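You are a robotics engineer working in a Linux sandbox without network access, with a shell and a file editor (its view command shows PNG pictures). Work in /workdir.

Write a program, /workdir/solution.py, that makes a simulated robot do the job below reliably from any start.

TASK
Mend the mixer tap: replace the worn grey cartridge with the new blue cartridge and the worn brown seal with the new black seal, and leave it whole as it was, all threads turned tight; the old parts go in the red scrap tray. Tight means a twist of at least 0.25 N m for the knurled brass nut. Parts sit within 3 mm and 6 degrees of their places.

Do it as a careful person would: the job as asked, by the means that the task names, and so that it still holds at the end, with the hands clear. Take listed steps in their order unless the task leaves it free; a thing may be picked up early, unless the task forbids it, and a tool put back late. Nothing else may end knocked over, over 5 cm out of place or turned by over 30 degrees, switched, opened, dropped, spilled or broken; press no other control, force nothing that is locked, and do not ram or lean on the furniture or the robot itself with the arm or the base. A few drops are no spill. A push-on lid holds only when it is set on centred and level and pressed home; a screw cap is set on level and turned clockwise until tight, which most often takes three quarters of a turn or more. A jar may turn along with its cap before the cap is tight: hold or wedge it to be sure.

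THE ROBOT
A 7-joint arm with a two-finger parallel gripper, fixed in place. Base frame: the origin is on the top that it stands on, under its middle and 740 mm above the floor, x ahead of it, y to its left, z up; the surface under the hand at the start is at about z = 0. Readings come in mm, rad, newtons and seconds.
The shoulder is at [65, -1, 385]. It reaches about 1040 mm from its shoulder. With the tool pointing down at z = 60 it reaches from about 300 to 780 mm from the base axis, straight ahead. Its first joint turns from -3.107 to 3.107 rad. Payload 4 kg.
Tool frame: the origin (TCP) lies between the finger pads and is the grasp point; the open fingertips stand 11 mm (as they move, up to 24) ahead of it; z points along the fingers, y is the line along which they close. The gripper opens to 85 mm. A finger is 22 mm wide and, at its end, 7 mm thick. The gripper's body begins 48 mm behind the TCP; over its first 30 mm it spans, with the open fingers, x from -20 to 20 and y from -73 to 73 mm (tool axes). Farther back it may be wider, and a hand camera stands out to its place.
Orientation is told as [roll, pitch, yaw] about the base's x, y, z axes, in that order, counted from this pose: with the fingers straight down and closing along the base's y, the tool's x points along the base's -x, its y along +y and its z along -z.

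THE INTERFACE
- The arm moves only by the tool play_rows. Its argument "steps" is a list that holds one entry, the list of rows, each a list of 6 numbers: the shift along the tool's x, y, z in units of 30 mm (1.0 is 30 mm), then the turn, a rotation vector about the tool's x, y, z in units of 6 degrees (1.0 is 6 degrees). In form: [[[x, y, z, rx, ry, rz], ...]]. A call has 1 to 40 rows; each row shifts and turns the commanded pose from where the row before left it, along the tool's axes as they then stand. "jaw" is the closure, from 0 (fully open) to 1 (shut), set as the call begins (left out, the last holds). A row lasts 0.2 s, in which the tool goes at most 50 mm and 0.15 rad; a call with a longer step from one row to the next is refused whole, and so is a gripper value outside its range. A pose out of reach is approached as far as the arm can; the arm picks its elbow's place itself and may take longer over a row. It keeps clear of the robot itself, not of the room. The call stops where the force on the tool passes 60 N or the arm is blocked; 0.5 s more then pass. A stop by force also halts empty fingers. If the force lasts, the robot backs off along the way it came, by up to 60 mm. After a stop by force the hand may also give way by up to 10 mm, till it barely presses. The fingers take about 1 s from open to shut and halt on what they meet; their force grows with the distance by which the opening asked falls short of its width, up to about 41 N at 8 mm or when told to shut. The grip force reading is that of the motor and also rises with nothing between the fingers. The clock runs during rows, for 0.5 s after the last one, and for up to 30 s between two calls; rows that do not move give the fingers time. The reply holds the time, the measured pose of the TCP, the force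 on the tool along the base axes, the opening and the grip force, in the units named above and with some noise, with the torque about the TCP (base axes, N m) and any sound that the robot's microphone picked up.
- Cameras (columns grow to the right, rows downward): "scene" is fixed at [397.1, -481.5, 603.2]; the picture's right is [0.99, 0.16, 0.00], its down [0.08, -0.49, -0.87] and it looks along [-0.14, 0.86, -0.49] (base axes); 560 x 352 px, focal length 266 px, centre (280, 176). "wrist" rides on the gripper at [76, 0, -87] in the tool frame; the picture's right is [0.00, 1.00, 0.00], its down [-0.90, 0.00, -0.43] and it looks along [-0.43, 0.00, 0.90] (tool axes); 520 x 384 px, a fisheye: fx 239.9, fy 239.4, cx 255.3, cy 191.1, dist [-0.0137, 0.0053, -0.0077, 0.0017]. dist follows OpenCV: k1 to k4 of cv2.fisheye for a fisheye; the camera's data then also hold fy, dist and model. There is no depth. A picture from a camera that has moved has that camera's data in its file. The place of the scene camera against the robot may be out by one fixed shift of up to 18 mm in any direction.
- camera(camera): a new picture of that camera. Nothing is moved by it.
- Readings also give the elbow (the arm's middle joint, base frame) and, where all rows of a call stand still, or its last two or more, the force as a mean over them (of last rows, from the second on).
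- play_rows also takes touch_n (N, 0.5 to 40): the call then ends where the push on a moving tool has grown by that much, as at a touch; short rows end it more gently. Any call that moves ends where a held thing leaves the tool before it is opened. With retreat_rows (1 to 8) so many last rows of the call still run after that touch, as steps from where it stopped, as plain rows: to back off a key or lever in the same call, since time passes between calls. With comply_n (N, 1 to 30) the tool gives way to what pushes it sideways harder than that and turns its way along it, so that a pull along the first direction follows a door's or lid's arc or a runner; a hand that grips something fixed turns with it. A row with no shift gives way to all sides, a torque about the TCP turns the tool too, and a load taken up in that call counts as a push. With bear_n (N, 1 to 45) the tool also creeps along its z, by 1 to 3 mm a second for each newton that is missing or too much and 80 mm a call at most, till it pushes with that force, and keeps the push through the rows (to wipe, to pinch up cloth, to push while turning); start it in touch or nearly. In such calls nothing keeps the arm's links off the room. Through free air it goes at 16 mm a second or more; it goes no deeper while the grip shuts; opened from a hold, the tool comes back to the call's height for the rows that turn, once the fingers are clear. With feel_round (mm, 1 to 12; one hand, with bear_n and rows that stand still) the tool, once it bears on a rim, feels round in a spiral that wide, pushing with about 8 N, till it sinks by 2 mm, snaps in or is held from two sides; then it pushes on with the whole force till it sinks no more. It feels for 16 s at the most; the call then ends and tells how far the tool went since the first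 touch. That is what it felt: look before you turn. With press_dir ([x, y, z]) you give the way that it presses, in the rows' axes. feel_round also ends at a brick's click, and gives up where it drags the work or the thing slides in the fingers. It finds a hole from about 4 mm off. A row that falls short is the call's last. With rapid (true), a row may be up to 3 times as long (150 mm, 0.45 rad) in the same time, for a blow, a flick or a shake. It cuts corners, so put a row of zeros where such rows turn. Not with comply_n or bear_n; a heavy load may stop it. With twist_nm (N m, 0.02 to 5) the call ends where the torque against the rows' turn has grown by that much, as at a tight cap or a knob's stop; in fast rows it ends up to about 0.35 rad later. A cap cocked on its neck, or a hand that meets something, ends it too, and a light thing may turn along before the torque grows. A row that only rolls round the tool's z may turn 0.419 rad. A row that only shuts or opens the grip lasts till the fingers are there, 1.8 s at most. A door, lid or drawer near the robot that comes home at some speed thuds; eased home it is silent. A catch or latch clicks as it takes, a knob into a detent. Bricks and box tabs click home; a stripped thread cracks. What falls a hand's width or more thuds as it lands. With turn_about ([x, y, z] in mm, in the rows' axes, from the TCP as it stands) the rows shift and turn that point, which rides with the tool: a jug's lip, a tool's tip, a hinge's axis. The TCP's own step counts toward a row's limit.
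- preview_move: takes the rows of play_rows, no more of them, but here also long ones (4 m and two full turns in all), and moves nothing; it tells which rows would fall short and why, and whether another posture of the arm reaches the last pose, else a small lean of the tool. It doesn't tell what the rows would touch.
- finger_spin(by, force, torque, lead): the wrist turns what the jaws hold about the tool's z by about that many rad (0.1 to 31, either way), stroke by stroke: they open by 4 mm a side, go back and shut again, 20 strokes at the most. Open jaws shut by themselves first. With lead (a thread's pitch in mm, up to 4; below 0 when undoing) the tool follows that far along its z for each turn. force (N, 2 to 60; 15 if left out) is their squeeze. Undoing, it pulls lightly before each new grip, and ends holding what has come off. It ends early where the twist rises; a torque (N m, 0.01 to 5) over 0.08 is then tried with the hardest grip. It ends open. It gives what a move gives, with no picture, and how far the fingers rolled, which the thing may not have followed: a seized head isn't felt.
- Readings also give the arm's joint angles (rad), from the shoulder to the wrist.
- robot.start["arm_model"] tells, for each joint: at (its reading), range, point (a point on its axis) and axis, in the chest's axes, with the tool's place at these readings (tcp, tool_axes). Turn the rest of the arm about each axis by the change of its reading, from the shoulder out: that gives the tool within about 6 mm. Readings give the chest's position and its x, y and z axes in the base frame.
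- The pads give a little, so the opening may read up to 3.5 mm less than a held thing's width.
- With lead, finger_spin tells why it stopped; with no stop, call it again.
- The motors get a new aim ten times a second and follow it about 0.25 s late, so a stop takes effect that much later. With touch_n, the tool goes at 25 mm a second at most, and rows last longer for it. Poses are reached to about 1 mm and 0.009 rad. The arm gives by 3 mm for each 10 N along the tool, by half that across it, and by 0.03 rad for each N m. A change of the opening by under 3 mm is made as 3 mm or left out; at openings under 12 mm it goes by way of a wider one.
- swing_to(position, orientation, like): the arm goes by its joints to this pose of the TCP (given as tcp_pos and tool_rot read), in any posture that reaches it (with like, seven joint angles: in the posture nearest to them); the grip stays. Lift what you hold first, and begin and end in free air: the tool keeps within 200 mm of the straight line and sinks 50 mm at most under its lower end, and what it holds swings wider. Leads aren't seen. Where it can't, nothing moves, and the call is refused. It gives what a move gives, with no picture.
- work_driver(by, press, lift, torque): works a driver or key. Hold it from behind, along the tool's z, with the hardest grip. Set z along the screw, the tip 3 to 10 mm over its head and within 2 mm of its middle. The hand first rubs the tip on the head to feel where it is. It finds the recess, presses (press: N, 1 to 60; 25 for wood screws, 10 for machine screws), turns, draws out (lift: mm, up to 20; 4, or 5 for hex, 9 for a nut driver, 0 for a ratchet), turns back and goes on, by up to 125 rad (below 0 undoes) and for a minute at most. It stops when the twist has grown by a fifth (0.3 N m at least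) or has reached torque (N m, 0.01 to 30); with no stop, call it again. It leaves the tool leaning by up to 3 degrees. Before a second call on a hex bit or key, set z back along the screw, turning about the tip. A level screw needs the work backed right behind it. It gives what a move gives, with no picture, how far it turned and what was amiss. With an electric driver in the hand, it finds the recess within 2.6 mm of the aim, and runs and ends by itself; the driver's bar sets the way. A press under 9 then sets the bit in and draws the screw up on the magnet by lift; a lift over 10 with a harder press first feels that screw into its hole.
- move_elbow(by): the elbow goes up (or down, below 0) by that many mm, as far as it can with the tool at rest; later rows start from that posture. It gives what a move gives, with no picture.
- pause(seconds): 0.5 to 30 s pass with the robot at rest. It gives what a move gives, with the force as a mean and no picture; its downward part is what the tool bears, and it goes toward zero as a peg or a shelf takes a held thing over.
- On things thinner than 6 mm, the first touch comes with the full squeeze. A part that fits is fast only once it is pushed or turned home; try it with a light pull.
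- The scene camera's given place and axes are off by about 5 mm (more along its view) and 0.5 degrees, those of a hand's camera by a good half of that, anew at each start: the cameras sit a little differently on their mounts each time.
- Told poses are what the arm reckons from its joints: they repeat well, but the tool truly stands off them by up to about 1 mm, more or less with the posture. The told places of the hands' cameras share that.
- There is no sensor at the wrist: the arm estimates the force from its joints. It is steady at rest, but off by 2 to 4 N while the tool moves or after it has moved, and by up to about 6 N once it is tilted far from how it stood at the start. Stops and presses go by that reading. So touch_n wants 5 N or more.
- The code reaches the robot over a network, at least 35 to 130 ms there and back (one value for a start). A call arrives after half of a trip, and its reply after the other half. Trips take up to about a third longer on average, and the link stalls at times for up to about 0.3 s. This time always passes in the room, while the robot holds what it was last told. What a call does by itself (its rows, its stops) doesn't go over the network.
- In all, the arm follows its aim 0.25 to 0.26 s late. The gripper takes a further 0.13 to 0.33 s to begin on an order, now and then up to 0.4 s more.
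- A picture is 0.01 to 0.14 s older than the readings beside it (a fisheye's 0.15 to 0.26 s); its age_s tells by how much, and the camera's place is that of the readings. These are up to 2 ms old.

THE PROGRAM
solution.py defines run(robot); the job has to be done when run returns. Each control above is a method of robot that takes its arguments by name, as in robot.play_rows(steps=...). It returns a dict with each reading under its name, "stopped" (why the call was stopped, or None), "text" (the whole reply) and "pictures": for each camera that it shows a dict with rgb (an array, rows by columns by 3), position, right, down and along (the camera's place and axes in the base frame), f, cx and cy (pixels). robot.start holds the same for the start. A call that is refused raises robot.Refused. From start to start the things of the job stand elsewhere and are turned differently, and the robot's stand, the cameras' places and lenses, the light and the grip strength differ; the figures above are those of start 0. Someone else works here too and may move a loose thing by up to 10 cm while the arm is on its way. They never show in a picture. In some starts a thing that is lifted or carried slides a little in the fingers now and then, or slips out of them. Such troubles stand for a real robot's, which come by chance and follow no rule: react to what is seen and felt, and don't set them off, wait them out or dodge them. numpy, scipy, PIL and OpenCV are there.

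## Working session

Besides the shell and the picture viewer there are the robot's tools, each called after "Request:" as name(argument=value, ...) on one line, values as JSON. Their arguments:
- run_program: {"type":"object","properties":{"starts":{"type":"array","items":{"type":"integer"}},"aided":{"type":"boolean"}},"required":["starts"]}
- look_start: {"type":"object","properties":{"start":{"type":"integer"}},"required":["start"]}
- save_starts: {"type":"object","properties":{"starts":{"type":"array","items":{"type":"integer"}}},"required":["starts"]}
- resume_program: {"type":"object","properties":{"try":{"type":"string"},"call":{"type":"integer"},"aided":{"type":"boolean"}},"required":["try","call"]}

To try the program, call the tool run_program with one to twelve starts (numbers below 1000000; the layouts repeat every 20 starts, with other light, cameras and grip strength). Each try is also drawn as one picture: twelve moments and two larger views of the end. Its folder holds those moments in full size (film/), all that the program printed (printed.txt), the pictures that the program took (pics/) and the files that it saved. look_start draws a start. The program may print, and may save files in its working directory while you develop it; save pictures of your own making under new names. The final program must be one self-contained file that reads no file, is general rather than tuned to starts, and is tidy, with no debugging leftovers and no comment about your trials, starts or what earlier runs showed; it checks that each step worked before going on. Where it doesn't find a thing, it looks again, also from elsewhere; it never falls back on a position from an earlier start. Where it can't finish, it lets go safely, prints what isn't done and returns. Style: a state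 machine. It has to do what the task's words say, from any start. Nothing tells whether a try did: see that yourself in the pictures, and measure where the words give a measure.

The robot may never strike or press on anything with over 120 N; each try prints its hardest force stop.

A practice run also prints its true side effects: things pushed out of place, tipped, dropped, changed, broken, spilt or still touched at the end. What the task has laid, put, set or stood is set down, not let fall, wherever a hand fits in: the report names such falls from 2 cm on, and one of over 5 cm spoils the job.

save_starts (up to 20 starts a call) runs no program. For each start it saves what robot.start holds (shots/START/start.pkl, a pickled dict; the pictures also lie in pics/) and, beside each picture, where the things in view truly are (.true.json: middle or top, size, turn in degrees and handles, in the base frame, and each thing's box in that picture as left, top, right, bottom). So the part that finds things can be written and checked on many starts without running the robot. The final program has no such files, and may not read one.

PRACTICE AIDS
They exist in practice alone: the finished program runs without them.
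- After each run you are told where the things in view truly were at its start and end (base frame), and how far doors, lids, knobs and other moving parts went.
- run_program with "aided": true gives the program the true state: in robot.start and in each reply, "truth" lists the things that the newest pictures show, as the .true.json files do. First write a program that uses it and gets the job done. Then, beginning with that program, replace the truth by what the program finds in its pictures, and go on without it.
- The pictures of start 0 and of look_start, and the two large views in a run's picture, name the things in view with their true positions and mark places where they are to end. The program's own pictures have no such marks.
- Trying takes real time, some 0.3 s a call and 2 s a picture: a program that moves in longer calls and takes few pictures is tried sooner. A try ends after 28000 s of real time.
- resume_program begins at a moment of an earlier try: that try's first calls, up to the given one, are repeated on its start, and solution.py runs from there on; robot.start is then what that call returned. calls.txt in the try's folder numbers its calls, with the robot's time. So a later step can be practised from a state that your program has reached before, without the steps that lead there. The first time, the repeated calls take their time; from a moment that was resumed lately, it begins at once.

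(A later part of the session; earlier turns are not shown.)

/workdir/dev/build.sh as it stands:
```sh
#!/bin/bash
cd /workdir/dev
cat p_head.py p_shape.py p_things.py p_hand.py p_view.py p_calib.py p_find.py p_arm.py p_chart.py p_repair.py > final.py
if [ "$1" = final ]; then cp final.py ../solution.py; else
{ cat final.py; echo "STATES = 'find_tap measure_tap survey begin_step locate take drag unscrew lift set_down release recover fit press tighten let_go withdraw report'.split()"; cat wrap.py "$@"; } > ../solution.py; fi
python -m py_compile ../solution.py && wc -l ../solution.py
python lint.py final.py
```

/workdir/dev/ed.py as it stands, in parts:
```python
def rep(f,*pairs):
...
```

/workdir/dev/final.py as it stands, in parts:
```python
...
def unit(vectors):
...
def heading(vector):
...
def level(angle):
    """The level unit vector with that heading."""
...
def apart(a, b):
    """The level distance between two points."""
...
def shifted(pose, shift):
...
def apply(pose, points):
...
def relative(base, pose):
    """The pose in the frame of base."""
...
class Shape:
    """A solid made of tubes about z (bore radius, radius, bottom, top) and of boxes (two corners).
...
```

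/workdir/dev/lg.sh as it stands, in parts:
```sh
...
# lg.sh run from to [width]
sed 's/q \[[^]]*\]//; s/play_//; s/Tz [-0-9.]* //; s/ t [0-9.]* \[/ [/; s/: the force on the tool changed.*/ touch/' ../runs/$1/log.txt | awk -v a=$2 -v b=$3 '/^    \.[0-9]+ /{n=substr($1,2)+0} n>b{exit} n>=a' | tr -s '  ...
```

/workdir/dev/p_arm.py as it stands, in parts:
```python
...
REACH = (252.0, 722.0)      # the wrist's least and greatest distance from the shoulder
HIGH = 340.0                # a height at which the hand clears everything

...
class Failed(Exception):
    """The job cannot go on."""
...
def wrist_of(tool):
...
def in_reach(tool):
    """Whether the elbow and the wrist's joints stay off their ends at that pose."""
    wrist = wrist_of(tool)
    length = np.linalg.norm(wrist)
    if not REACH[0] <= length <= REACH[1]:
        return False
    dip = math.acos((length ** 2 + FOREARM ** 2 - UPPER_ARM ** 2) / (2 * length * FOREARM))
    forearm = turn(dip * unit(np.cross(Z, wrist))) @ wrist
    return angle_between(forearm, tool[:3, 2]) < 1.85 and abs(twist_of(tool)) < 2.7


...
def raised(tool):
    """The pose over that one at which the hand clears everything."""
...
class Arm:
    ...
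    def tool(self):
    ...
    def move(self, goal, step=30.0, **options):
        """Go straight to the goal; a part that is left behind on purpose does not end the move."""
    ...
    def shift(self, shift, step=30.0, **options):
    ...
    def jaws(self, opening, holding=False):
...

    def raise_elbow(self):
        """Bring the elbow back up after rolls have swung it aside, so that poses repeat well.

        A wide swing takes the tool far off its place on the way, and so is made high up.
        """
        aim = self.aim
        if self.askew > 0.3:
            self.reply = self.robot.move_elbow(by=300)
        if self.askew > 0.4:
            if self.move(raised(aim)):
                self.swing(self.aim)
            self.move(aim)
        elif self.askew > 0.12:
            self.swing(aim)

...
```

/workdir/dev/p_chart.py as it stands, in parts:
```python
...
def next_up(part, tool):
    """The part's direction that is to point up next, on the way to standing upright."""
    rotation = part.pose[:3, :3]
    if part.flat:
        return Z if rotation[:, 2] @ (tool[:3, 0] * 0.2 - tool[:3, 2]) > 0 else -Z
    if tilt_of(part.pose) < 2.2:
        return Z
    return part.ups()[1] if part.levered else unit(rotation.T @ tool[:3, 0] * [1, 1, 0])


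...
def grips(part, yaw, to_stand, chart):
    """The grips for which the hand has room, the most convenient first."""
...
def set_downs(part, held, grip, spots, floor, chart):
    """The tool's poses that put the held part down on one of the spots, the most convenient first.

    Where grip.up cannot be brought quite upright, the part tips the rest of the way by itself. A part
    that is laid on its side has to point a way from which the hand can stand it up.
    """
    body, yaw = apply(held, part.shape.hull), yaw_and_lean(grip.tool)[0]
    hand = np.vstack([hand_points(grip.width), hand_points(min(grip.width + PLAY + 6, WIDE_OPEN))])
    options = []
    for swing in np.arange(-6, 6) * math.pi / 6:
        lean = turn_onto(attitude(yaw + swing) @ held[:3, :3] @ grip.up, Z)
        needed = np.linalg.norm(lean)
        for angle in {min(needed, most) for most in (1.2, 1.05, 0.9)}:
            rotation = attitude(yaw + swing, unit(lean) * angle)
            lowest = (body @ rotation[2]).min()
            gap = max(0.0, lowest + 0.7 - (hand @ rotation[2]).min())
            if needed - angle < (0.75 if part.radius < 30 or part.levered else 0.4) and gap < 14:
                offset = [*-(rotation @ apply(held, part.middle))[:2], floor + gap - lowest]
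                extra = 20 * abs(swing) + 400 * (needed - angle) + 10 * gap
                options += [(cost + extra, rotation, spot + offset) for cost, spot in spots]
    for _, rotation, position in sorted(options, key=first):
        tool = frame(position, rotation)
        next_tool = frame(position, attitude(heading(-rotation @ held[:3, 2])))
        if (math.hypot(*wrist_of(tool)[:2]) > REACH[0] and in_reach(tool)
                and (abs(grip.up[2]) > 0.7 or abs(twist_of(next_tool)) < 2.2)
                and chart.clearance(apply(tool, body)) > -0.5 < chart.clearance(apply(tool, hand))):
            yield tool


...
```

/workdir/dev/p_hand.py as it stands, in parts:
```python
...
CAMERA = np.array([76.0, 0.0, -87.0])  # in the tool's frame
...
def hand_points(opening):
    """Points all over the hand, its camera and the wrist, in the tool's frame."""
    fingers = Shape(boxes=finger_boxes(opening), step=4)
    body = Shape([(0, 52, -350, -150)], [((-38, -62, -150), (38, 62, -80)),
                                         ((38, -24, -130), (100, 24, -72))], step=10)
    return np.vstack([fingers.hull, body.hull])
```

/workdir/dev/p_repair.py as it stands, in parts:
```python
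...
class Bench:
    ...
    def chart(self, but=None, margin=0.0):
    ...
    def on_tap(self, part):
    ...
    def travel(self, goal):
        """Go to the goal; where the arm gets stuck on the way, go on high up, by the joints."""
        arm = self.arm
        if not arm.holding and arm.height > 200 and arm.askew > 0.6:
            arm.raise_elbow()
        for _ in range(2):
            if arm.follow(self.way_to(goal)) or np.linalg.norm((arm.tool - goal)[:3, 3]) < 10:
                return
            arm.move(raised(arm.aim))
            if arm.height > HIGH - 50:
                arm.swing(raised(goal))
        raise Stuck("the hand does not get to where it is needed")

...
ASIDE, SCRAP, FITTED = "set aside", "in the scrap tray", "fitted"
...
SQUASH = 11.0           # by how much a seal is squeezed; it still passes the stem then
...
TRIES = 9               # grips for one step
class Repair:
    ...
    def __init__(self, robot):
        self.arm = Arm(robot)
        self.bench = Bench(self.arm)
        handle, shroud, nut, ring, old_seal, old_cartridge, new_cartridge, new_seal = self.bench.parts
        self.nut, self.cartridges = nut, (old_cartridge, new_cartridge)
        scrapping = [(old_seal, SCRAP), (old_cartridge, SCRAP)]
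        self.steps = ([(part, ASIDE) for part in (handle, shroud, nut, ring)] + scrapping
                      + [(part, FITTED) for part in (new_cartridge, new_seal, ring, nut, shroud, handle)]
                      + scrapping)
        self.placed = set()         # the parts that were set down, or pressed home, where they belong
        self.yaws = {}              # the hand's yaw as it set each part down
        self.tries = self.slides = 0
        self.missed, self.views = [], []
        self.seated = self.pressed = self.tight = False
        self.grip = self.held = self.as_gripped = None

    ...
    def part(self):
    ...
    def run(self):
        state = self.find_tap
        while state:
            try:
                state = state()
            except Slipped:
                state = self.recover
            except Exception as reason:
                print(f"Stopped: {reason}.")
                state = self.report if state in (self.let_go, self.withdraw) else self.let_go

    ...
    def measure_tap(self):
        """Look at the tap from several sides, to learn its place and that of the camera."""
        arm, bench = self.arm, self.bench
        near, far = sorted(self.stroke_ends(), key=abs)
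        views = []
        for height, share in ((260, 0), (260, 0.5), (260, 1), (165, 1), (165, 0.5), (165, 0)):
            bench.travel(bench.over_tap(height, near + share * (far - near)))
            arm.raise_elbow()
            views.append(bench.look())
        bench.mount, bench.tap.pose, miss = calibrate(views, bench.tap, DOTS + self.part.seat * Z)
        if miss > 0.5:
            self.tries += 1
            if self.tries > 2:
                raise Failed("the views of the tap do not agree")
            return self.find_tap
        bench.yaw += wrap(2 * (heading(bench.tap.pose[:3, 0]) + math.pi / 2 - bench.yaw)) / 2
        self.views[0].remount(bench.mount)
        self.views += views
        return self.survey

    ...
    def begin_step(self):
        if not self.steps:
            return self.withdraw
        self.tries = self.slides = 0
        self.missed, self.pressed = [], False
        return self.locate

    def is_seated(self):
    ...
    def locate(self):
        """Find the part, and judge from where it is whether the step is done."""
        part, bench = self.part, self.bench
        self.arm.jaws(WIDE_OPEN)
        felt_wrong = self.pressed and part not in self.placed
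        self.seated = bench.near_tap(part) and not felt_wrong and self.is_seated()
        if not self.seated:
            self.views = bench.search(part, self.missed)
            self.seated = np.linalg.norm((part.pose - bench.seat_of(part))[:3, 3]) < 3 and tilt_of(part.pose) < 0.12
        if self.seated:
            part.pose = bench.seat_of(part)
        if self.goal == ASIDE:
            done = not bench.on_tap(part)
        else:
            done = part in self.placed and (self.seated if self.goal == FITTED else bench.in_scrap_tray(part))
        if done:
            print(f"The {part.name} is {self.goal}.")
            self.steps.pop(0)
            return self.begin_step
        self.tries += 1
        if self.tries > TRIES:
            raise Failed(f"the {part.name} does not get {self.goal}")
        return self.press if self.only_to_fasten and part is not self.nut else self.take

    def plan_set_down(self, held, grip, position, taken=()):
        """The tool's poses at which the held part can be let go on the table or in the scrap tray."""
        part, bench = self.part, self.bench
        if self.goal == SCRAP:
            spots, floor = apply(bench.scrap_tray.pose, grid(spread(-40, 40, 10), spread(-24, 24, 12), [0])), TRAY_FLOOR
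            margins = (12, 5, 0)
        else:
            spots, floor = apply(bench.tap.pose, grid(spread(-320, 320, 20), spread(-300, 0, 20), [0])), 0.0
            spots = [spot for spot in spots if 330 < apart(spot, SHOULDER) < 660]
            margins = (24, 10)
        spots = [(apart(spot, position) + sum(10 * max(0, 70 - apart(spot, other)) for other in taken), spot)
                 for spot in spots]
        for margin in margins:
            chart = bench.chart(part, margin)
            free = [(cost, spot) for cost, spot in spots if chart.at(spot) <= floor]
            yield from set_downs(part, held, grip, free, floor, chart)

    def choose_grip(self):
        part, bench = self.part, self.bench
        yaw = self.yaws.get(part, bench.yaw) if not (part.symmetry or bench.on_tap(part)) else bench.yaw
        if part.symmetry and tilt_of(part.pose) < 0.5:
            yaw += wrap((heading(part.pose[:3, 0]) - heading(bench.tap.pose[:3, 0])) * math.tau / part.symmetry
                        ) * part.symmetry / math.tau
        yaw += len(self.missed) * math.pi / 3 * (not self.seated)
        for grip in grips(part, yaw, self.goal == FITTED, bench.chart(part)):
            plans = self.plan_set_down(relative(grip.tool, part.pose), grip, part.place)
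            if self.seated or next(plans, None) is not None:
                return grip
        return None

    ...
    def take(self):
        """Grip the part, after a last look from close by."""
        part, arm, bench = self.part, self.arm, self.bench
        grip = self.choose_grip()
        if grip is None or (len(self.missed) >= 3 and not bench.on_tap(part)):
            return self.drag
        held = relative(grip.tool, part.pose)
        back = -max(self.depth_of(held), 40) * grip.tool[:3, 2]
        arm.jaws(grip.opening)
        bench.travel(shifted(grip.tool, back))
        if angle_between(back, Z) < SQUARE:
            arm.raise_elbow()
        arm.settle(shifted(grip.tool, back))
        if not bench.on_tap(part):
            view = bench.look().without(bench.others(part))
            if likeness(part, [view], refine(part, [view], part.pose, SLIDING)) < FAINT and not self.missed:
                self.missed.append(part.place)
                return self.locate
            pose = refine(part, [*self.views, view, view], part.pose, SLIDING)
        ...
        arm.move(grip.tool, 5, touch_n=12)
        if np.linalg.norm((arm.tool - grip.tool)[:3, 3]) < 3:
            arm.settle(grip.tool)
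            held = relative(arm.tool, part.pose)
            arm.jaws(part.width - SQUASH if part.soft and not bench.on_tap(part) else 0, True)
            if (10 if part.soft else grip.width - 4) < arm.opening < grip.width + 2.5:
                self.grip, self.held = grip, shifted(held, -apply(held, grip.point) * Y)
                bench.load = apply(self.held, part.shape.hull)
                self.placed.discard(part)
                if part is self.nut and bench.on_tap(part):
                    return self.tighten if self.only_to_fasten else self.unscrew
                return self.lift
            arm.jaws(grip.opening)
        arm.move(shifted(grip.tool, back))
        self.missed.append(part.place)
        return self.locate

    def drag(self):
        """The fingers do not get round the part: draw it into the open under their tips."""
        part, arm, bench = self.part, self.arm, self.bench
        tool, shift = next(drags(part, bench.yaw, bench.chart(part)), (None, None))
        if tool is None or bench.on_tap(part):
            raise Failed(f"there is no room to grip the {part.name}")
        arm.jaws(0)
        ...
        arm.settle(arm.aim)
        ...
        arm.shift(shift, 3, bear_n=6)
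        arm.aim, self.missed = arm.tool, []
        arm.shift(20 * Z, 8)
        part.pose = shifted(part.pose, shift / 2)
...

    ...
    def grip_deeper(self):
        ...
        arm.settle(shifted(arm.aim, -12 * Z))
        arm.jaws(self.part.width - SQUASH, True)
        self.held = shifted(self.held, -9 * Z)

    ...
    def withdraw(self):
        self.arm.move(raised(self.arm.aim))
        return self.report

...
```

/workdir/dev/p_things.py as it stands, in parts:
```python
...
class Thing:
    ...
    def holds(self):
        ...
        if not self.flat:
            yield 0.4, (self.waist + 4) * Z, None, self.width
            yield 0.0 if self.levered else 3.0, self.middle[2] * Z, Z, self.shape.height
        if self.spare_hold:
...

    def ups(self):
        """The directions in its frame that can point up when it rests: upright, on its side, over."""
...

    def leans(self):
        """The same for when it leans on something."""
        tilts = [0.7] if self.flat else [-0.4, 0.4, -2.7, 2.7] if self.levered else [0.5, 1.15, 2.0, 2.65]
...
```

```bash
cd /workdir/dev; cat ed.py; cat > e14.py <<'E'
from ed import rep
rep('p_hand.py', '''Shape([(0, 52, -350, -150)]''', '''Shape([(0, 51, -350, -79)]''')
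rep('p_arm.py',
'''HIGH = 340.0 ''', '''BODY = 200.0                # how near the hand's camera may come to the base's axis
HIGH = 340.0 ''',
'''    """Whether the elbow and the wrist's joints stay off their ends at that pose."""
    wrist = wrist_of(tool)
    length = np.linalg.norm(wrist)
    if not REACH[0] <= length <= REACH[1]:
''', '''    """Whether the joints stay off their ends at that pose, and the hand off the robot's body."""
    wrist = wrist_of(tool)
    length = np.linalg.norm(wrist)
    if not REACH[0] <= length <= REACH[1] or math.hypot(*apply(tool, CAMERA)[:2]) < BODY:
''',
'''    def raise_elbow(self):''', '''    def rise(self):
        """Go up to where the hand clears everything, first away from the body if that is in the way."""
        if not self.move(raised(self.aim)) and not self.stopped:
            self.shift(50 * level(heading(self.aim[:3, 3])), touch_n=10)
            self.move(raised(self.aim))

    def raise_elbow(self):''')
rep('p_things.py',
'''    def leans(self):''', '''    def leeway(self, up):
        """How far off that direction may be from pointing up for it to come to rest so."""
        if abs(up[2]) > 0.7:
            return 0.75 if self.shape.height < self.width else 0.4
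        return 0.03 if self.levered else 0.35

    def leans(self):''',
'''        """The same for when it leans on something."""''', '''        """The directions that can point up when it leans on something."""''')
rep('p_chart.py',
'''    return part.ups()[1] if part.levered else unit(rotation.T @ tool[:3, 0] * [1, 1, 0])
''', '''    side = unit(rotation.T @ tool[:3, 0] * [1, 1, 0])
    return unit(np.array([np.sign(side[0]), 0.14, 0.1])) if part.levered else side
''',
'''needed - angle < (0.75 if part.radius < 30 or part.levered else 0.4) and''', '''needed - angle < part.leeway(grip.up) and''')
rep('p_repair.py',
'''            arm.move(raised(arm.aim))
            if arm.height''', '''            arm.rise()
            if arm.height''',
'''        self.arm.move(raised(self.arm.aim))
''', '''        self.arm.rise()
''',
'''        arm.move(raised(arm.aim))
        bearing''', '''        arm.rise()
        bearing''',
'''        self.missed, self.views = [], []
''', '''        self.missed = []            # the places where a grip has not found the part
        self.in_vain = []           # and the tool's poses at those grips
        self.views = []
''',
'''                state = self.recover
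''', '''                state = self.recover
            except Stuck:
                state = self.try_again
''',
'''        self.missed, self.pressed = [], False
        return self.locate
''', '''        self.missed, self.in_vain, self.pressed = [], [], False
        return self.locate

    def count_try(self):
        self.tries += 1
        if self.tries > TRIES:
            raise Failed(f"the {self.part.name} does not get {self.goal}")

    def try_again(self):
        """The hand has not got to where it was needed."""
        self.count_try()
        if self.bench.clutter is None:
            return self.find_tap
        return self.set_down if self.arm.holding else self.locate
''',
'''            done = not bench.on_tap(part)
''', '''            done = not bench.on_tap(part) and abs(part.pose[2, 2]) > 0.7
''',
'''        self.tries += 1
        if self.tries > TRIES:
            raise Failed(f"the {part.name} does not get {self.goal}")
        return self.press''', '''        self.count_try()
        return self.press''',
'''            margins = (24, 10)
        spots = [(apart(spot, position) + sum(10 * max(0, 70 - apart(spot, other)) for other in taken), spot)
                 for spot in spots]
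''', '''            margins = (24, 10) if self.seated else (45, 24, 10)

        def cost_of(spot):
            x, y, _ = apply(np.linalg.inv(bench.tap.pose), spot)
            past_spout = self.seated and abs(x) < -0.7 * y
            return (apart(spot, position) + 80 * past_spout
                    + sum(10 * max(0, 70 - apart(spot, other)) for other in taken))

        spots = [(cost_of(spot), spot) for spot in spots]
''',
'''        yaw += len(self.missed) * math.pi / 3 * (not self.seated)
        for grip in grips(part, yaw, self.goal == FITTED, bench.chart(part)):
''', '''        for grip in grips(part, yaw, self.goal != SCRAP, bench.chart(part)):
            steps = [relative(grip.tool, tool) for tool in self.in_vain]
            if any(np.linalg.norm(step[:3, 3]) < 5 and abs(step[1, 1]) > 0.9 for step in steps):
                continue
''',
'''        arm.jaws(grip.opening)
        bench.travel(shifted(grip.tool, back))
''', '''        self.in_vain.append(grip.tool)
        arm.jaws(grip.opening)
        bench.travel(shifted(grip.tool, back))
''',
'''                self.placed.discard(part)
                if part is self.nut''', '''                self.placed.discard(part)
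                self.in_vain = []
                if part is self.nut''',
'''        arm.jaws(self.part.width - SQUASH, True)
        self.held''', '''        arm.jaws(self.part.width - 2 * SQUASH, True)
        self.held''')
E
python e14.py; ./build.sh hook_drop.py; cat x3.py
```

```text
def rep(f,*pairs):
    s=open(f).read()
    for a,b in zip(pairs[::2],pairs[1::2]):
        assert s.count(a)==1,(f,s.count(a),a)
        s=s.replace(a,b)
    open(f,'w').write(s)
1999 ../solution.py
unused globals set()
unused attrs set()
long lines [336, 600, 740, 904, 1133, 1181, 1349, 1364, 1490, 1540, 1584, 1602, 1625, 1736, 1804]
# coverage of the grip planner over random resting poses
from sim import *
import random
runs=[d[8:] for d in sorted(glob.glob('../runs/027_start*'))]
def f(k,dbg=0):
    rng=random.Random(k); d=rng.choice(runs); left=rng.choice([10,9,8,7,6,5,4,3]); pic=int(os.path.basename(glob.glob(f'../runs/{d}/p*.pkl')[0])[1:-4])
    R=job(d,left,pic); b=R.bench; part=R.part; ch=b.chart(part); rests=list(part.rests(part.ups()))
    ups=sorted({tuple(r[2,:3].round(2)) for r in rests}); up=rng.choice(ups if not part.flat or rng.random()<.2 else [(0,0,1)]); rest=rng.choice([r for r in rests if np.allclose(r[2,:3],up,atol=.02)])
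    def ok(p):
        pose=shifted(rest,p+b.floor_at(p)*Z); return pose if ch.clearance(apply(pose,part.shape.skin))>-.3 else None
    while True:
        p=apply(b.tap.pose,[rng.uniform(-260,260),rng.uniform(-220,110),0])
        if ok(p) is not None: break
    w=level(rng.uniform(0,7))
    for _ in range(rng.choice([0,50])):
        if ok(p+w) is None: break
        p=p+w
    part.pose=ok(p); seq=[]; tl=round(math.degrees(tilt_of(part.pose))); tm=0; roll=round(heading(part.pose[2,:3]),1) if part.levered else 0
    if dbg: return R,part
    for _ in range(7):
        t=time.time(); g=R.choose_grip(); tm=max(tm,time.time()-t)
        if g is None: seq.append('drag' if next(drags(part,b.yaw,ch),None) else 'NONE'); break
        held=relative(g.tool,part.pose)
        if R.goal!=FITTED or ((held[:3, :3] @ g.up)[2] < -math.cos(SQUARE) and (g.up[2]>.9 or part.flat and g.up[2]<-.9) and g.width==part.width): break
        tool=next(R.plan_set_down(held,g,part.place)); pose=tool@held; pose=turned(pose,turn(turn_onto(pose[:3,:3]@g.up,Z)),apply(pose,part.middle)); part.pose=shifted(pose,-apply(pose,part.shape.hull)[:,2].min()*Z)
        seq.append(f'{g.width:.0f}>{math.degrees(tilt_of(part.pose)):.0f}')
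    return k,d,part.name,(tl,roll),' '.join(seq),tm,apply(np.linalg.inv(b.tap.pose),p)[:2],apart(p,SHOULDER)
if __name__=='__main__':
    r=pmap(f,range(400)); from collections import Counter
    for n in sorted({(x[2],x[3]) for x in r}): print(n,dict(Counter(x[4] for x in r if (x[2],x[3])==n)),'t %.1f'%max(x[5] for x in r if (x[2],x[3])==n))
    for x in r:
        if 'NONE' in x[4] or x[4].count('>')>4: print(x[:5])
```

```bash
cd /workdir/dev; python - <<'E'
from ed import rep
rep('p_repair.py','''        arm.aim, self.missed = arm.tool, []
''','''        arm.aim, self.missed, self.in_vain = arm.tool, [], []
''')
E
time timeout 570 python x3.py
```

```text
('handle', (0, 0.0)) {'': 7} t 0.3
('handle', (90, -2.4)) {'25>90 25>90 25>90 25>90 25>90 25>90 25>90': 2, '42>0': 1} t 0.5
('handle', (90, -1.6)) {'19>90 19>0': 3, '19>0': 5} t 0.3
('handle', (90, -0.7)) {'25>90 25>90 25>90 25>90 25>90 25>90 25>90': 9, '42>0': 1} t 0.4
('handle', (90, 0.1)) {'42>0': 4, '25>90 42>0': 3} t 0.3
('handle', (90, 3.0)) {'42>0': 8, 'drag': 1, '25>90 42>0': 1} t 0.3
('handle', (180, 3.1)) {'42>180 42>84 42>0': 5, '42>180 42>180 42>180 42>180 42>180 42>180 42>180': 2, '42>84 42>0': 2} t 50.1
('new cartridge', (0, 0)) {'': 15, '22>0': 1} t 0.4
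('new cartridge', (90, 0)) {'30>0': 2, '22>0': 14, '22>90 22>0': 2, 'drag': 1, '72>90 22>0': 1} t 2.4
('new cartridge', (180, 0)) {'30>90 22>0': 12, '30>90 30>0': 4} t 0.7
('new seal', (0, 0)) {'': 37, '33>0': 7} t 0.2
('new seal', (90, 0)) {'drag': 4, '33>0': 1, '33>180 drag': 1} t 0.4
('nut', (0, 0)) {'': 13, '45>0': 1} t 0.4
('nut', (90, 0)) {'45>0': 11, '45>90 45>0': 1, '32>90 45>0': 2} t 0.4
('nut', (180, 0)) {'45>90 45>0': 18} t 0.5
('pressure ring', (0, 0)) {'': 35, '35>0': 5, 'drag': 2} t 0.4
('pressure ring', (90, 0)) {'drag': 2, '35>0': 2, '35>180': 2} t 0.4
('shroud', (0, 0)) {'': 16, '51>0': 3} t 0.4
('shroud', (90, 0)) {'51>0': 12, '51>90 51>0': 5} t 0.4
('shroud', (180, 0)) {'51>90 51>0': 16} t 0.5
('worn cartridge', (0, 0)) {'': 21} t 0.2
('worn cartridge', (90, 0)) {'': 16} t 0.1
('worn cartridge', (180, 0)) {'': 12} t 0.3
('worn seal', (0, 0)) {'': 48} t 0.2
('worn seal', (90, 0)) {'drag': 1} t 0.0
(56, '027_start10', 'handle', (90, -0.7), '25>90 25>90 25>90 25>90 25>90 25>90 25>90')
(76, '027_start16', 'handle', (180, 3.1), '42>180 42>180 42>180 42>180 42>180 42>180 42>180')
(126, '027_start10', 'handle', (90, -2.4), '25>90 25>90 25>90 25>90 25>90 25>90 25>90')
(141, '027_start10', 'handle', (90, -2.4), '25>90 25>90 25>90 25>90 25>90 25>90 25>90')
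(173, '027_start16', 'handle', (90, -0.7), '25>90 25>90 25>90 25>90 25>90 25>90 25>90')
(178, '027_start11', 'handle', (90, -0.7), '25>90 25>90 25>90 25>90 25>90 25>90 25>90')
(205, '027_start18', 'handle', (90, -0.7), '25>90 25>90 25>90 25>90 25>90 25>90 25>90')
(236, '027_start16', 'handle', (90, -0.7), '25>90 25>90 25>90 25>90 25>90 25>90 25>90')
(248, '027_start18', 'handle', (90, -0.7), '25>90 25>90 25>90 25>90 25>90 25>90 25>90')
(280, '027_start15', 'handle', (90, -0.7), '25>90 25>90 25>90 25>90 25>90 25>90 25>90')
(328, '027_start16', 'handle', (180, 3.1), '42>180 42>180 42>180 42>180 42>180 42>180 42>180')
(347, '027_start16', 'handle', (90, -0.7), '25>90 25>90 25>90 25>90 25>90 25>90 25>90')
(366, '027_start11', 'handle', (90, -0.7), '25>90 25>90 25>90 25>90 25>90 25>90 25>90')
real	9m15.394s
user	16m10.711s
sys	0m2.000s
```

```bash
cd /workdir/dev; python - <<'E'
from ed import rep
rep('p_things.py','''return 0.03 if self.levered''','''return 0.2 if self.levered''',
'''            yield 0.4, (self.waist + 4) * Z, None, self.width
''','''            yield 0.4, (self.waist + (4 if self.pose[2, 2] > -0.7 else -6)) * Z, None, self.width
''')
s=open('x3.py').read().replace("left=rng.choice([10,9,8,7,6,5,4,3])","left=rng.choice(LEFT)").replace("runs=[","LEFT=eval(sys.argv[2]) if len(sys.argv)>2 else [10,9,8,7,6,5,4,3]\nruns=[").replace("range(400)","range(int(sys.argv[1]))")
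s=s.replace("up=rng.choice(ups if","ups=[u for u in ups if not part.levered or u[1]>-.1]; up=rng.choice(ups if")
open('x3.py','w').write(s)
E
time timeout 570 python x3.py 70 [3]
```

```text
('handle', (0, 0.0)) {'': 17, 'drag': 1, '42>0': 1} t 1.1
('handle', (90, 0.1)) {'42>0': 15, '25>90 42>0': 3} t 0.3
('handle', (90, 3.0)) {'42>0': 10, '25>90 42>0': 3} t 0.3
('handle', (180, 3.1)) {'42>84 42>0': 19, '42>180 42>84 42>0': 1} t 35.5
real	0m59.362s
user	1m22.119s
sys	0m0.380s
```

```bash
cd /workdir/dev; ./build.sh hook_drop.py; df -h /workdir | tail -1
```

```text
1999 ../solution.py
unused globals set()
unused attrs set()
long lines [336, 600, 740, 904, 1133, 1181, 1349, 1364, 1490, 1540, 1584, 1602, 1625, 1736, 1804]
/dev/vda        252G  6.8G   75G   9% /
```

Request:
run_program(starts=[43,46,50,56,44,48,49,52,53,55], aided=true)

```text
start 43: the program ran to its end; ended at 951 s after 651 calls; force stops 0; side effects: none; picture: runs/036_start43/film.png
truly, at the start (base frame, mm): new blue cartridge middle [314.0, 263.0, 40.0], turned -15.0 degrees; new black seal middle [258.0, 278.0, 8.0], turned -15.0 degrees; chrome shroud middle [487.0, 213.0, 87.0], turned -7.0 degrees; mixer handle middle [483.0, 181.0, 119.0], turned -7.0 degrees; red scrap tray top [673.0, 171.0, 4.0], turned -7.0 degrees; tap leaflet middle [513.0, 449.0, 133.0], turned 0.0 degrees; spares tray middle [285.0, 271.0, 8.0], turned -15.0 degrees
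truly, at the end (base frame, mm): chrome shroud middle [488.0, 212.0, 87.0], turned -6.0 degrees; mixer handle middle [484.0, 182.0, 119.0], turned -6.0 degrees; worn grey cartridge middle [693.0, 181.0, 40.0], turned 32.0 degrees; worn brown seal middle [644.0, 176.0, 8.0], turned 31.0 degrees; red scrap tray top [673.0, 171.0, 4.0], turned -7.0 degrees; red scrap tray middle [673.0, 171.0, 8.0], turned -7.0 degrees; tap leaflet middle [513.0, 449.0, 133.0], turned 0.0 degrees
left 0

start 46: the program ran to its end; ended at 974 s after 639 calls; force stops 0; side effects: none; picture: runs/036_start46/film.png
truly, at the start (base frame, mm): new blue cartridge middle [426.0, 22.0, 40.0], turned -30.0 degrees; new black seal middle [376.0, 51.0, 8.0], turned -30.0 degrees; chrome shroud middle [540.0, 164.0, 87.0], turned -4.0 degrees; mixer handle middle [538.0, 133.0, 119.0], turned -4.0 degrees; red scrap tray top [728.0, 131.0, 4.0], turned -4.0 degrees
truly, at the end (base frame, mm): chrome shroud middle [541.0, 164.0, 87.0], turned -1.0 degrees; mixer handle middle [538.0, 133.0, 119.0], turned -4.0 degrees; worn grey cartridge middle [739.0, 121.0, 19.0], turned 65.0 degrees; worn brown seal middle [757.0, 146.0, 20.0], turned -16.0 degrees; red scrap tray top [729.0, 132.0, 4.0], turned -4.0 degrees; red scrap tray middle [729.0, 132.0, 8.0], turned -4.0 degrees
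left 0

start 50: the program ran to its end; ended at 1062 s after 707 calls; force stops 0; side effects: none; picture: runs/036_start50/film.png
truly, at the start (base frame, mm): new blue cartridge middle [412.0, 22.0, 40.0], turned -19.0 degrees; new black seal middle [357.0, 41.0, 8.0], turned -19.0 degrees; chrome shroud middle [554.0, 164.0, 87.0], turned -6.0 degrees; mixer handle middle [551.0, 132.0, 119.0], turned -6.0 degrees; red scrap tray top [741.0, 124.0, 4.0], turned -6.0 degrees; tap leaflet middle [543.0, 415.0, 133.0], turned -17.0 degrees; basin mixer box middle [94.0, 473.0, 30.0], turned -3.0 degrees
truly, at the end (base frame, mm): chrome shroud middle [555.0, 163.0, 87.0], turned -7.0 degrees; mixer handle middle [550.0, 133.0, 119.0], turned -6.0 degrees; worn grey cartridge middle [718.0, 99.0, 19.0], turned 59.0 degrees; worn brown seal middle [723.0, 142.0, 8.0], turned -158.0 degrees; red scrap tray top [742.0, 123.0, 4.0], turned -5.0 degrees; red scrap tray middle [742.0, 123.0, 8.0], turned -5.0 degrees
left 0

start 56: the program ran to its end; ended at 418 s after 265 calls; force stops 0; side effects: none; picture: runs/036_start56/film.png
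truly, at the start (base frame, mm): new blue cartridge middle [401.0, -51.0, 40.0], turned -28.0 degrees; new black seal middle [350.0, -23.0, 8.0], turned -28.0 degrees; chrome shroud middle [562.0, -149.0, 87.0], turned -39.0 degrees; mixer handle middle [543.0, -173.0, 119.0], turned -39.0 degrees; red scrap tray top [698.0, -283.0, 4.0], turned -39.0 degrees; spares tray middle [375.0, -37.0, 8.0], turned -28.0 degrees; red scrap tray middle [698.0, -283.0, 8.0], turned -39.0 degrees; tap leaflet middle [784.0, -34.0, 133.0], turned -22.0 degrees
truly, at the end (base frame, mm): new blue cartridge middle [401.0, -51.0, 40.0], turned -28.0 degrees; new black seal middle [350.0, -23.0, 8.0], turned -28.0 degrees; pressure ring middle [563.0, -148.0, 95.0], turned -39.0 degrees; chrome shroud middle [554.0, -321.0, 19.0], turned -38.0 degrees; mixer handle middle [416.0, -194.0, 13.0], turned 107.0 degrees; knurled brass nut middle [531.0, -184.0, 71.0], turned 132.0 degrees; worn grey cartridge middle [563.0, -148.0, 89.0], turned -38.0 degrees; worn brown seal middle [562.0, -149.0, 87.0], turned -39.0 degrees; red scrap tray top [698.0, -283.0, 4.0], turned -39.0 degrees; red scrap tray middle [698.0, -283.0, 8.0], turned -39.0 degrees; tap leaflet middle [784.0, -34.0, 133.0], turned -22.0 degrees
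left 12

start 44: the program ran to its end; ended at 1538 s after 977 calls; force stops 0; side effects: none; picture: runs/036_start44/film.png
truly, at the start (base frame, mm): new blue cartridge middle [609.0, 398.0, 40.0], turned -137.0 degrees; new black seal middle [652.0, 437.0, 8.0], turned -137.0 degrees; chrome shroud middle [526.0, 194.0, 87.0], turned -131.0 degrees; mixer handle middle [503.0, 215.0, 119.0], turned -131.0 degrees; red scrap tray top [386.0, 65.0, 4.0], turned -131.0 degrees; tap leaflet middle [759.0, 108.0, 133.0], turned -142.0 degrees; red scrap tray middle [386.0, 65.0, 8.0], turned -131.0 degrees
truly, at the end (base frame, mm): chrome shroud middle [527.0, 195.0, 87.0], turned 16.0 degrees; mixer handle middle [503.0, 216.0, 119.0], turned -132.0 degrees; worn grey cartridge middle [389.0, 50.0, 40.0], turned -130.0 degrees; worn brown seal middle [414.0, 92.0, 8.0], turned 68.0 degrees; red scrap tray top [385.0, 65.0, 4.0], turned -132.0 degrees; red scrap tray middle [385.0, 65.0, 8.0], turned -132.0 degrees; tap leaflet middle [759.0, 108.0, 133.0], turned -142.0 degrees
left 0

start 48: the program ran to its end; ended at 334 s after 219 calls; force stops 0; side effects: none; picture: runs/036_start48/film.png
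truly, at the start (base frame, mm): new blue cartridge middle [302.0, 243.0, 40.0], turned 9.0 degrees; new black seal middle [245.0, 234.0, 8.0], turned 9.0 degrees; chrome shroud middle [352.0, 434.0, 87.0], turned 39.0 degrees; mixer handle middle [372.0, 410.0, 119.0], turned 39.0 degrees; red scrap tray top [512.0, 539.0, 4.0], turned 39.0 degrees; spares tray middle [272.0, 238.0, 8.0], turned 9.0 degrees
truly, at the end (base frame, mm): new blue cartridge middle [302.0, 243.0, 40.0], turned 9.0 degrees; new black seal middle [245.0, 234.0, 8.0], turned 9.0 degrees; pressure ring middle [351.0, 435.0, 95.0], turned 38.0 degrees; chrome shroud middle [516.0, 390.0, 19.0], turned 39.0 degrees; mixer handle middle [259.0, 358.0, 13.0], turned 69.0 degrees; knurled brass nut middle [379.0, 396.0, 71.0], turned 39.0 degrees; worn grey cartridge middle [352.0, 434.0, 89.0], turned 39.0 degrees; red scrap tray top [512.0, 539.0, 4.0], turned 39.0 degrees; red scrap tray middle [512.0, 539.0, 8.0], turned 39.0 degrees
left 12

start 49: the program ran to its end; ended at 1009 s after 633 calls; force stops 0; side effects: none; picture: runs/036_start49/film.png
truly, at the start (base frame, mm): new blue cartridge middle [132.0, 354.0, 40.0], turned 9.0 degrees; new black seal middle [75.0, 345.0, 8.0], turned 9.0 degrees; chrome shroud middle [205.0, 538.0, 87.0], turned 42.0 degrees; mixer handle middle [226.0, 515.0, 119.0], turned 42.0 degrees; red scrap tray top [358.0, 651.0, 4.0], turned 42.0 degrees; basin mixer box middle [-333.0, 400.0, 30.0], turned 45.0 degrees; spares tray middle [102.0, 349.0, 8.0], turned 9.0 degrees
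truly, at the end (base frame, mm): chrome shroud middle [205.0, 539.0, 87.0], turned 43.0 degrees; mixer handle middle [226.0, 515.0, 119.0], turned 42.0 degrees; worn grey cartridge middle [373.0, 672.0, 19.0], turned -177.0 degrees; worn brown seal middle [335.0, 656.0, 8.0], turned -49.0 degrees; red scrap tray top [359.0, 653.0, 4.0], turned 43.0 degrees; red scrap tray middle [359.0, 653.0, 8.0], turned 43.0 degrees; tap leaflet middle [69.0, 727.0, 133.0], turned 56.0 degrees
left 0

start 52: the program ran to its end; ended at 1406 s after 881 calls; force stops 0; side effects: none; picture: runs/036_start52/film.png
truly, at the start (base frame, mm): new blue cartridge middle [302.0, 248.0, 40.0], turned 27.0 degrees; new black seal middle [250.0, 222.0, 8.0], turned 27.0 degrees; chrome shroud middle [486.0, 328.0, 87.0], turned 5.0 degrees; mixer handle middle [489.0, 297.0, 119.0], turned 5.0 degrees; red scrap tray top [677.0, 326.0, 4.0], turned 5.0 degrees; spares tray middle [275.0, 235.0, 8.0], turned 27.0 degrees
truly, at the end (base frame, mm): chrome shroud middle [487.0, 328.0, 87.0], turned 6.0 degrees; mixer handle middle [490.0, 297.0, 119.0], turned 5.0 degrees; worn grey cartridge middle [670.0, 306.0, 19.0], turned -90.0 degrees; worn brown seal middle [704.0, 324.0, 8.0], turned 11.0 degrees; red scrap tray top [680.0, 327.0, 4.0], turned 6.0 degrees; red scrap tray middle [680.0, 327.0, 8.0], turned 6.0 degrees
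left 0

start 53: the program ran to its end; ended at 970 s after 671 calls; force stops 0; side effects: none; picture: runs/036_start53/film.png
truly, at the start (base frame, mm): new blue cartridge middle [406.0, 114.0, 40.0], turned -20.0 degrees; new black seal middle [351.0, 134.0, 8.0], turned -20.0 degrees; chrome shroud middle [502.0, 279.0, 87.0], turned 1.0 degrees; mixer handle middle [503.0, 248.0, 119.0], turned 1.0 degrees; red scrap tray top [692.0, 263.0, 4.0], turned 1.0 degrees; tap leaflet middle [430.0, 523.0, 133.0], turned -8.0 degrees; basin mixer box middle [6.0, 529.0, 30.0], turned 4.0 degrees
truly, at the end (base frame, mm): chrome shroud middle [501.0, 280.0, 87.0], turned -12.0 degrees; mixer handle middle [503.0, 248.0, 119.0], turned 1.0 degrees; worn grey cartridge middle [716.0, 271.0, 40.0], turned 1.0 degrees; worn brown seal middle [664.0, 258.0, 8.0], turned 60.0 degrees; red scrap tray top [706.0, 254.0, 4.0], turned 1.0 degrees; red scrap tray middle [706.0, 254.0, 8.0], turned 1.0 degrees
left 0

start 55: the program ran to its end; ended at 966 s after 650 calls; force stops 0; side effects: none; picture: runs/036_start55/film.png
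truly, at the start (base frame, mm): new blue cartridge middle [170.0, -235.0, 40.0], turned -69.0 degrees; new black seal middle [150.0, -181.0, 8.0], turned -69.0 degrees; chrome shroud middle [401.0, -294.0, 87.0], turned -51.0 degrees; mixer handle middle [376.0, -313.0, 119.0], turned -51.0 degrees; red scrap tray top [504.0, -454.0, 4.0], turned -51.0 degrees; tap leaflet middle [509.0, -138.0, 133.0], turned -55.0 degrees
truly, at the end (base frame, mm): chrome shroud middle [402.0, -294.0, 87.0], turned -51.0 degrees; mixer handle middle [376.0, -313.0, 119.0], turned -52.0 degrees; worn grey cartridge middle [481.0, -458.0, 40.0], turned -52.0 degrees; worn brown seal middle [499.0, -413.0, 8.0], turned -50.0 degrees; red scrap tray top [504.0, -466.0, 4.0], turned -52.0 degrees; red scrap tray middle [504.0, -466.0, 8.0], turned -52.0 degrees; tap leaflet middle [509.0, -138.0, 133.0], turned -55.0 degrees
left 0
```

```bash
cd /workdir/dev; python x11.py 036 2>&1 | cut -c1-150 | tail -50; for s in 56 48; do n=$(grep -n 'FORCED DROP' ../runs/036_start$s/log.txt | tail -1 | cut -d: -f1); sed -n "$((n-6)),\$p" ../runs/036_start$s/log.txt | grep -vE '^    \.[0-9]+ play_ 1 ' | sed 's/q \[[^]]*\]//; s/Tz [-0-9.]* //' | tr -s ' ' | cut -c1-140 | awk 'NR<22 || /examine|Stopped/' | head -34; echo; done
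```

```text
036/43 nut [   1 -161   76] t8 [  44 -214] 180
036/43 nut [  45 -226   76] t10 [  88 -190] 90
036/44 shroud [ 35 -49 158] t8 [147 -54] 161
036/46 pressure ring [   6 -170   69]
036/48 shroud [ 100 -140   58] t8 [  99 -138] 0
036/48 nut [  0 -80 126] t8 [ -4 -48] 12
036/49 worn seal [ 56  14 148]
036/50 shroud [ 101 -141   58] t8 [  84 -117] 0
036/52 nut [  0   0 138] t12 [0 1] 0
036/52 nut [ 65 -83 101]
036/53 shroud [ 55 -52 146] t8 [  90 -228] 0
036/53 worn seal [155  35  75]
036/55 nut [   0 -134  108] t8 [  -1 -154] 0
036/56 nut [ -1 -44 171] t14 [ -3 -48] 168
 .147 play_ 11 t 263.2 [ -0.2 -0.3 116.9] L0.3 F [0.4, -0.4, 0.0] w 44.9 
LIFT [nut] call 147 t 263.2
 .148 play_ 6 t 265.0 [ -0.4 -0.6 139.1] L0.2 F [0.6, -0.4, 0.2] w 44.9 
 .149 play_ 3 t 266.2 [ -0. -0.9 162.2] L0.2 F [-1.0, 0.8, 0.1] w 44.9 
SET_DOWN [nut] call 149 t 266.2
FORCED DROP
 .151 play_ 3 {'jaw': 0.19} t 268.3 [ -0.8 -44. 171.3] L0.4 F [-1.0, 0.5, 1.3] w 68.8 
RECOVER [nut] call 151 t 268.3
The nut has slipped out of the fingers.
 .153 play_ 2 t 270.5 [ -1. -43.7 221.6] L0.3 F [-0.2, 0.6, 0.9] w 58.8 
 .154 pause {'seconds': 2} t 273.1 [ -1. -43.8 220.9] L0.3 F [-0.3, 0.7, 0.8] w 58.8 
LOCATE [nut] call 154 t 273.1
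 .156 move_ {'by': 300} t 276.2 [ -0.5 -43.9 221.6] L0.3 F [-1.0, 0.3, -0.6] w 85.2 out of reach, approached as far as the arm can: row 1
 .157 play_ 4 t 277.6 [ -0.5 -43.2 340.3] L0.2 F [1.0, 1.3, -0.4] w 85.2 
 .158 swing t 279.6 [ -0.6 -44.3 340.2] L0.3 F [-0.4, 0.9, 0.1] w 85.2 
 .159 play_ 4 t 281.0 [ -0.8 -44.1 221.5] L0.3 F [-0.2, -1.0, 0.5] w 85.2 
 .160 play_ 2 t 282.0 [ 0.3 -0.3 170.1] L0.1 F [-0.2, -0.8, 2.1] w 85.2 
 T [ -2.8 -47.7 71. ] tilt 168 yaw 132.0 [50.0, 92.0]
 L[is_seated] nut 0.01 <[ 0.5 -0.7 68.5] tilt 0 yaw 0>
 is_seated() -> False p162 0.2s
 .163 play_ 3 t 284.2 [ -0.2 89.6 190.3] L0.2 F [-1.0, -1.3, -0.2] w 85.2 
 examine_tap(nut) -> (0.05 <[-4.5 1. 72.8] tilt 15 yaw -162>) p168 1.7s
 examine(nut) -> (0.10 <[ 0.5 -48.2 25.2] tilt 65 yaw -82>) p183 5.0s
 examine(nut) -> (0.06 <[ -0.4 -60.1 28.5] tilt 90 yaw -131>) p198 5.1s
 examine(nut) -> (0.06 <[ -97.7 -129.5 22.5] tilt 90 yaw 10>) p207 1.5s
 examine(nut) -> (0.06 <[-100.9 -104.9 25.5] tilt 84 yaw 55>) p213 1.7s
 examine(nut) -> (0.05 <[ -3.4 -51.1 48.4] tilt 161 yaw 121>) p219 1.4s
 examine(nut) -> (0.12 <[ 10.8 -36.7 28.5] tilt 90 yaw -77>) p234 5.2s
 examine(nut) -> (0.02 <[ 44.8 -50.1 28.5] tilt 90 yaw -180>) p243 1.5s
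 examine(nut) -> (0.03 <[-28.6 -32.6 31.4] tilt 102 yaw 1>) p252 1.6s
 examine(nut) -> (0.04 <[ 100.7 -139.3 6.1] tilt 0 yaw 39>) p258 1.6s
Stopped: there is no room to grip the nut.

 .142 play_ 11 t 232.6 [ -0.1 -0. 117.1] L0.3 F [0.1, 1.9, -0.9] w 44.9 
LIFT [nut] call 142 t 232.6
 .143 play_ 6 t 234.3 [ 0.2 -0.6 139.9] L0.3 F [-0.2, 3.0, -2.6] w 44.9 
 .144 play_ 3 t 235.5 [ 0. 0.3 162.7] L0.3 F [-0.9, 0.4, -0.9] w 44.9 
SET_DOWN [nut] call 144 t 235.5
 .145 play_ 5 t 237.2 [ 0.4 -58.2 171.2] L0.2 F [-0.1, 0.8, -2.3] w 44.9 
FORCED DROP
 .146 play_ 3 {'jaw': 0.19} t 238.4 [ -0.4 -80. 125.5] L0.3 F [-0.5, 1.3, 0.9] w 68.8 
RECOVER [nut] call 146 t 238.4
The nut has slipped out of the fingers.
 .148 play_ 2 t 240.5 [ 0.4 -79.5 176.3] L0.2 F [0.6, 2.9, 0.0] w 58.8 
 .149 pause {'seconds': 2} t 243.1 [ 0.2 -79.9 175.7] L0.3 F [0.4, 2.2, 0.1] w 58.8 
LOCATE [nut] call 149 t 243.1
 .151 play_ 2 t 245.6 [ -0. -79.7 240.3] L0.2 F [-0.1, -0.5, 0.3] w 84.8 
 T [ -3.7 -47.9 71. ] tilt 12 yaw 39.0 [51.0, 91.0]
 .154 move_ {'by': 300} t 248.6 [ 0.1 -80.1 240. ] L0.2 F [-1.3, 0.0, 2.1] w 84.8 out of reach, approached as far as the arm can: row 1
 .155 swing t 250.1 [ -0.8 -79.8 240.1] L0.3 F [-0.9, 0.1, 0.3] w 84.8 
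 .156 play_ 2 t 251.1 [ 0.1 -150.6 239.8] L0.2 F [-0.3, 1.9, -0.9] w 84.8 
 T [ -3.7 -47.9 71. ] tilt 12 yaw 39.0 [51.0, 91.0]
 .159 play_ 9 t 254.6 [-10.6 52.4 99.8] L0.3 F [-0.2, 1.2, 0.2] w 84.8 
 T [ -3.7 -47.9 71. ] tilt 12 yaw 39.0 [51.0, 91.0]
 examine(nut) -> (0.05 <[ 7.4 -48.8 28.5] tilt 90 yaw -100>) p170 4.9s
 examine(nut) -> (0.08 <[ 9.9 -38.6 28.5] tilt 90 yaw -79>) p188 5.1s
 examine(nut) -> (0.02 <[ 17.2 -30. 28.5] tilt 90 yaw 89>) p197 1.6s
 examine(nut) -> (0.03 <[-49.4 -41.6 28.5] tilt 90 yaw 89>) p206 1.7s
 examine(nut) -> (0.02 <[ 47.9 -12.1 28.5] tilt 90 yaw -0>) p215 1.6s
Stopped: the nut is not to be found.
```

```bash
cd /workdir/dev; python s.py 036 43 46 50 44 49 52 53 55 2>&1 | cut -c1-160 | head -70; grep -n -A32 -m1 'SET_DOWN \[worn seal\]' ../runs/036_start46/log.txt | sed 's/q \[[^]]*\]//; s/Tz [-0-9.]* //' | tr -s ' ' | cut -c1-140 | grep -v 'play_ 1 t'
```

```text
== 036_start43 The tap is mended.
   nut@90: take unscr set_d DROP recov@146 e.58
   pressure ring@159: take set_d DROP recov@176 e.58
   worn seal@189: take set_d DROP recov@205 e.44 take set_d e.41
   worn cartridge@239: take set_d DROP recov@255 e.30 take set_d e.31
   nut@393: e.57 take set_d DROP recov@410 e.49 take set_d e.51 take set_d e.58 take fit tight press
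== 036_start44 The tap is mended.
   handle@40: take set_d DROP recov@52 e.00 e.33 take e.33 take set_d e.40
   pressure ring@212: take set_d DROP recov@225 e.16 e.10 e.11 e.10 e.09 e.15 e.10 e.09 e.16 e.13 e.00 e.00 e.00 take drag e.55
   worn seal@421: take set_d DROP recov@438 e.51 take set_d e.42
   new cartridge@505: e.30 take fit DROP recov@523 e.43 take set_d e.36 take fit press
   pressure ring@639: e.61 take fit DROP recov@656 e.59 take fit press
   shroud@785: e.35 take fit DROP recov@802 e.28 take e.29 take set_d e.21 take set_d e.37 take fit press
== 036_start46 The tap is mended.
   handle@35: take set_d DROP recov@50 e.58
   pressure ring@154: take set_d DROP recov@171 e.57
   worn seal@184: take set_d DROP recov@201 e.35 take set_d e.35
   worn cartridge@248: take set_d DROP recov@264 e.08 e.24 take set_d !bare e.36
== 036_start49 The tap is mended.
   handle@40: take set_d DROP recov@55 e.60
   worn seal@184: take set_d DROP recov@199 e.49 take set_d e.43
   worn cartridge@233: take set_d DROP recov@249 e.33 take set_d e.35
   new seal@331: e.64 take fit DROP recov@348 e.40 take fit press
   nut@433: e.63 take e.02 e.65 take fit tight press
== 036_start50 The tap is mended.
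   handle@38: take set_d DROP recov@53 e.46
   shroud@66: take set_d DROP recov@81 e.35
   pressure ring@161: take set_d DROP recov@175 e.56
   worn seal@188: take set_d DROP recov@203 e.39 take set_d !bare e.04 e.36 take set_d e.45
   worn cartridge@281: take set_d DROP recov@294 e.37 take set_d e.39
   new cartridge@341: e.31 take fit DROP recov@360 e.23 take set_d e.36 take fit press
   pressure ring@473: e.57 take fit DROP recov@491 e.59 take fit press
== 036_start52 The tap is mended.
   nut@92: take unscr recov@143 take unscr set_d e.61
   pressure ring@208: take set_d DROP recov@225 e.58
   worn cartridge@266: take set_d DROP recov@279 e.30 take set_d !bare e.31
   new cartridge@328: e.34 take fit DROP recov@346 e.30 take set_d e.38 take fit press
   new seal@416: e.63 take fit DROP recov@434 e.34 take fit press
   nut@514: e.54 take fit DROP recov@532 e.53 take set_d e.47 take set_d e.51 take fit set_d e.56 take fit tight press
   handle@738: e.50 take fit DROP recov@757 e.52 take fit press
   worn seal@803: e.05 e.04 e.08 e.04 e.04 e.04 e.04 e.36
== 036_start53 The tap is mended.
   shroud@64: take set_d DROP recov@76 e.39
   worn seal@181: take set_d DROP recov@197 e.40 take e.41 take e.42 take e.42 take drag e.42 take e.43 take set_d e.39
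   new cartridge@336: e.31 take fit DROP recov@354 e.22 take set_d e.35 take fit press
== 036_start55 The tap is mended.
   handle@39: take set_d DROP recov@54 e.52
   pressure ring@162: take set_d DROP recov@179 e.36 take set_d e.57
   worn seal@223: take set_d DROP recov@240 e.24 take set_d e.34
   new seal@354: e.62 take set_d e.58 take fit press
   nut@448: e.58 take fit DROP recov@465 e.58 take fit tight press
263:SET_DOWN [worn seal] call 197 t 315.2
264- .198 play_ 15 t 319.0 [162. 42.2 78.1] L0.3 F [-0.4, -0.3, 1.2] w 16.8 
266- T [161.8 41.4 65. ] tilt 18 yaw -7.0 [54.0, 76.0]
267- follow(scrap tray) -> 7.79 p200 4.1s
269-FORCED DROP
270-RECOVER [worn seal] call 201 t 324.7
271-The worn seal has slipped out of the fingers.
272- .202 play_ 1 {'jaw': 0.45} t 326.1 [169. 39.3 77.4] L0.3 F [-0.1, -0.5, 0.2] w 47.6 
273- .203 play_ 2 t 327.0 [169. 39.3 126.6] L0.3 F [-0.1, -0.7, 0.2] w 47.6 
274- .204 pause {'seconds': 2} t 329.6 [168.9 39.1 127.4] L0.3 F [-0.2, -0.8, 0.4] w 47.6 
275-LOCATE [worn seal] call 204 t 329.6
276- .205 play_ 1 {'jaw': 0.0} t 330.9 [168.9 39.1 127.4] L0.3 F [-0.2, -0.7, 0.5] w 85.2 
277- .206 play_ 4 t 332.3 [169.9 38.7 239.9] L0.3 F [-0.6, -1.1, -0.5] w 85.2 
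279- .209 play_ 8 t 335.7 [111. 200.4 109.3] L0.4 F [0.0, -1.2, -0.7] w 85.2 
281- T [169.7 139.3 17. ] tilt 90 yaw 82.0 [-3.0, 36.0]
282- .212 play_ 5 t 338.1 [178. 133.6 87.5] L0.8 F [0.1, -1.0, 0.1] w 85.2 
284- T [169.7 139.3 17. ] tilt 90 yaw 82.0 [-3.0, 36.0]
285- .215 play_ 12 t 342.8 [142.4 111.4 88.1] L0.4 F [0.8, -0.5, 0.1] w 85.2 
287- T [169.7 139.3 17. ] tilt 90 yaw 82.0 [-3.0, 36.0]
288- .218 play_ 3 t 344.9 [198.1 168.5 87.2] L7.1 F [-0.8, -1.3, -0.1] w 85.2 
290- T [169.7 139.3 17. ] tilt 90 yaw 82.0 [-3.0, 36.0]
291- examine(worn seal) -> (0.35 <[167.8 140.2 17.6] tilt 87 yaw 87>) p220 3.4s
292- truth - mine [-0.8 -0.7 -0.7] tilt 90 yaw 82.0 83
293-TAKE [worn seal] call 220 t 345.7
294- choose_grip() -> Grip<[171. 139.9 32.4] tilt 177 yaw 177> w33+14.0 up[0.1 1. 0. ] p220 0.1s
295- .221 play_ 1 {'jaw': 0.45} t 349.7 [198.5 168. 87.5] L7.1 F [-0.8, -1.4, 0.0] w 47.2 
```

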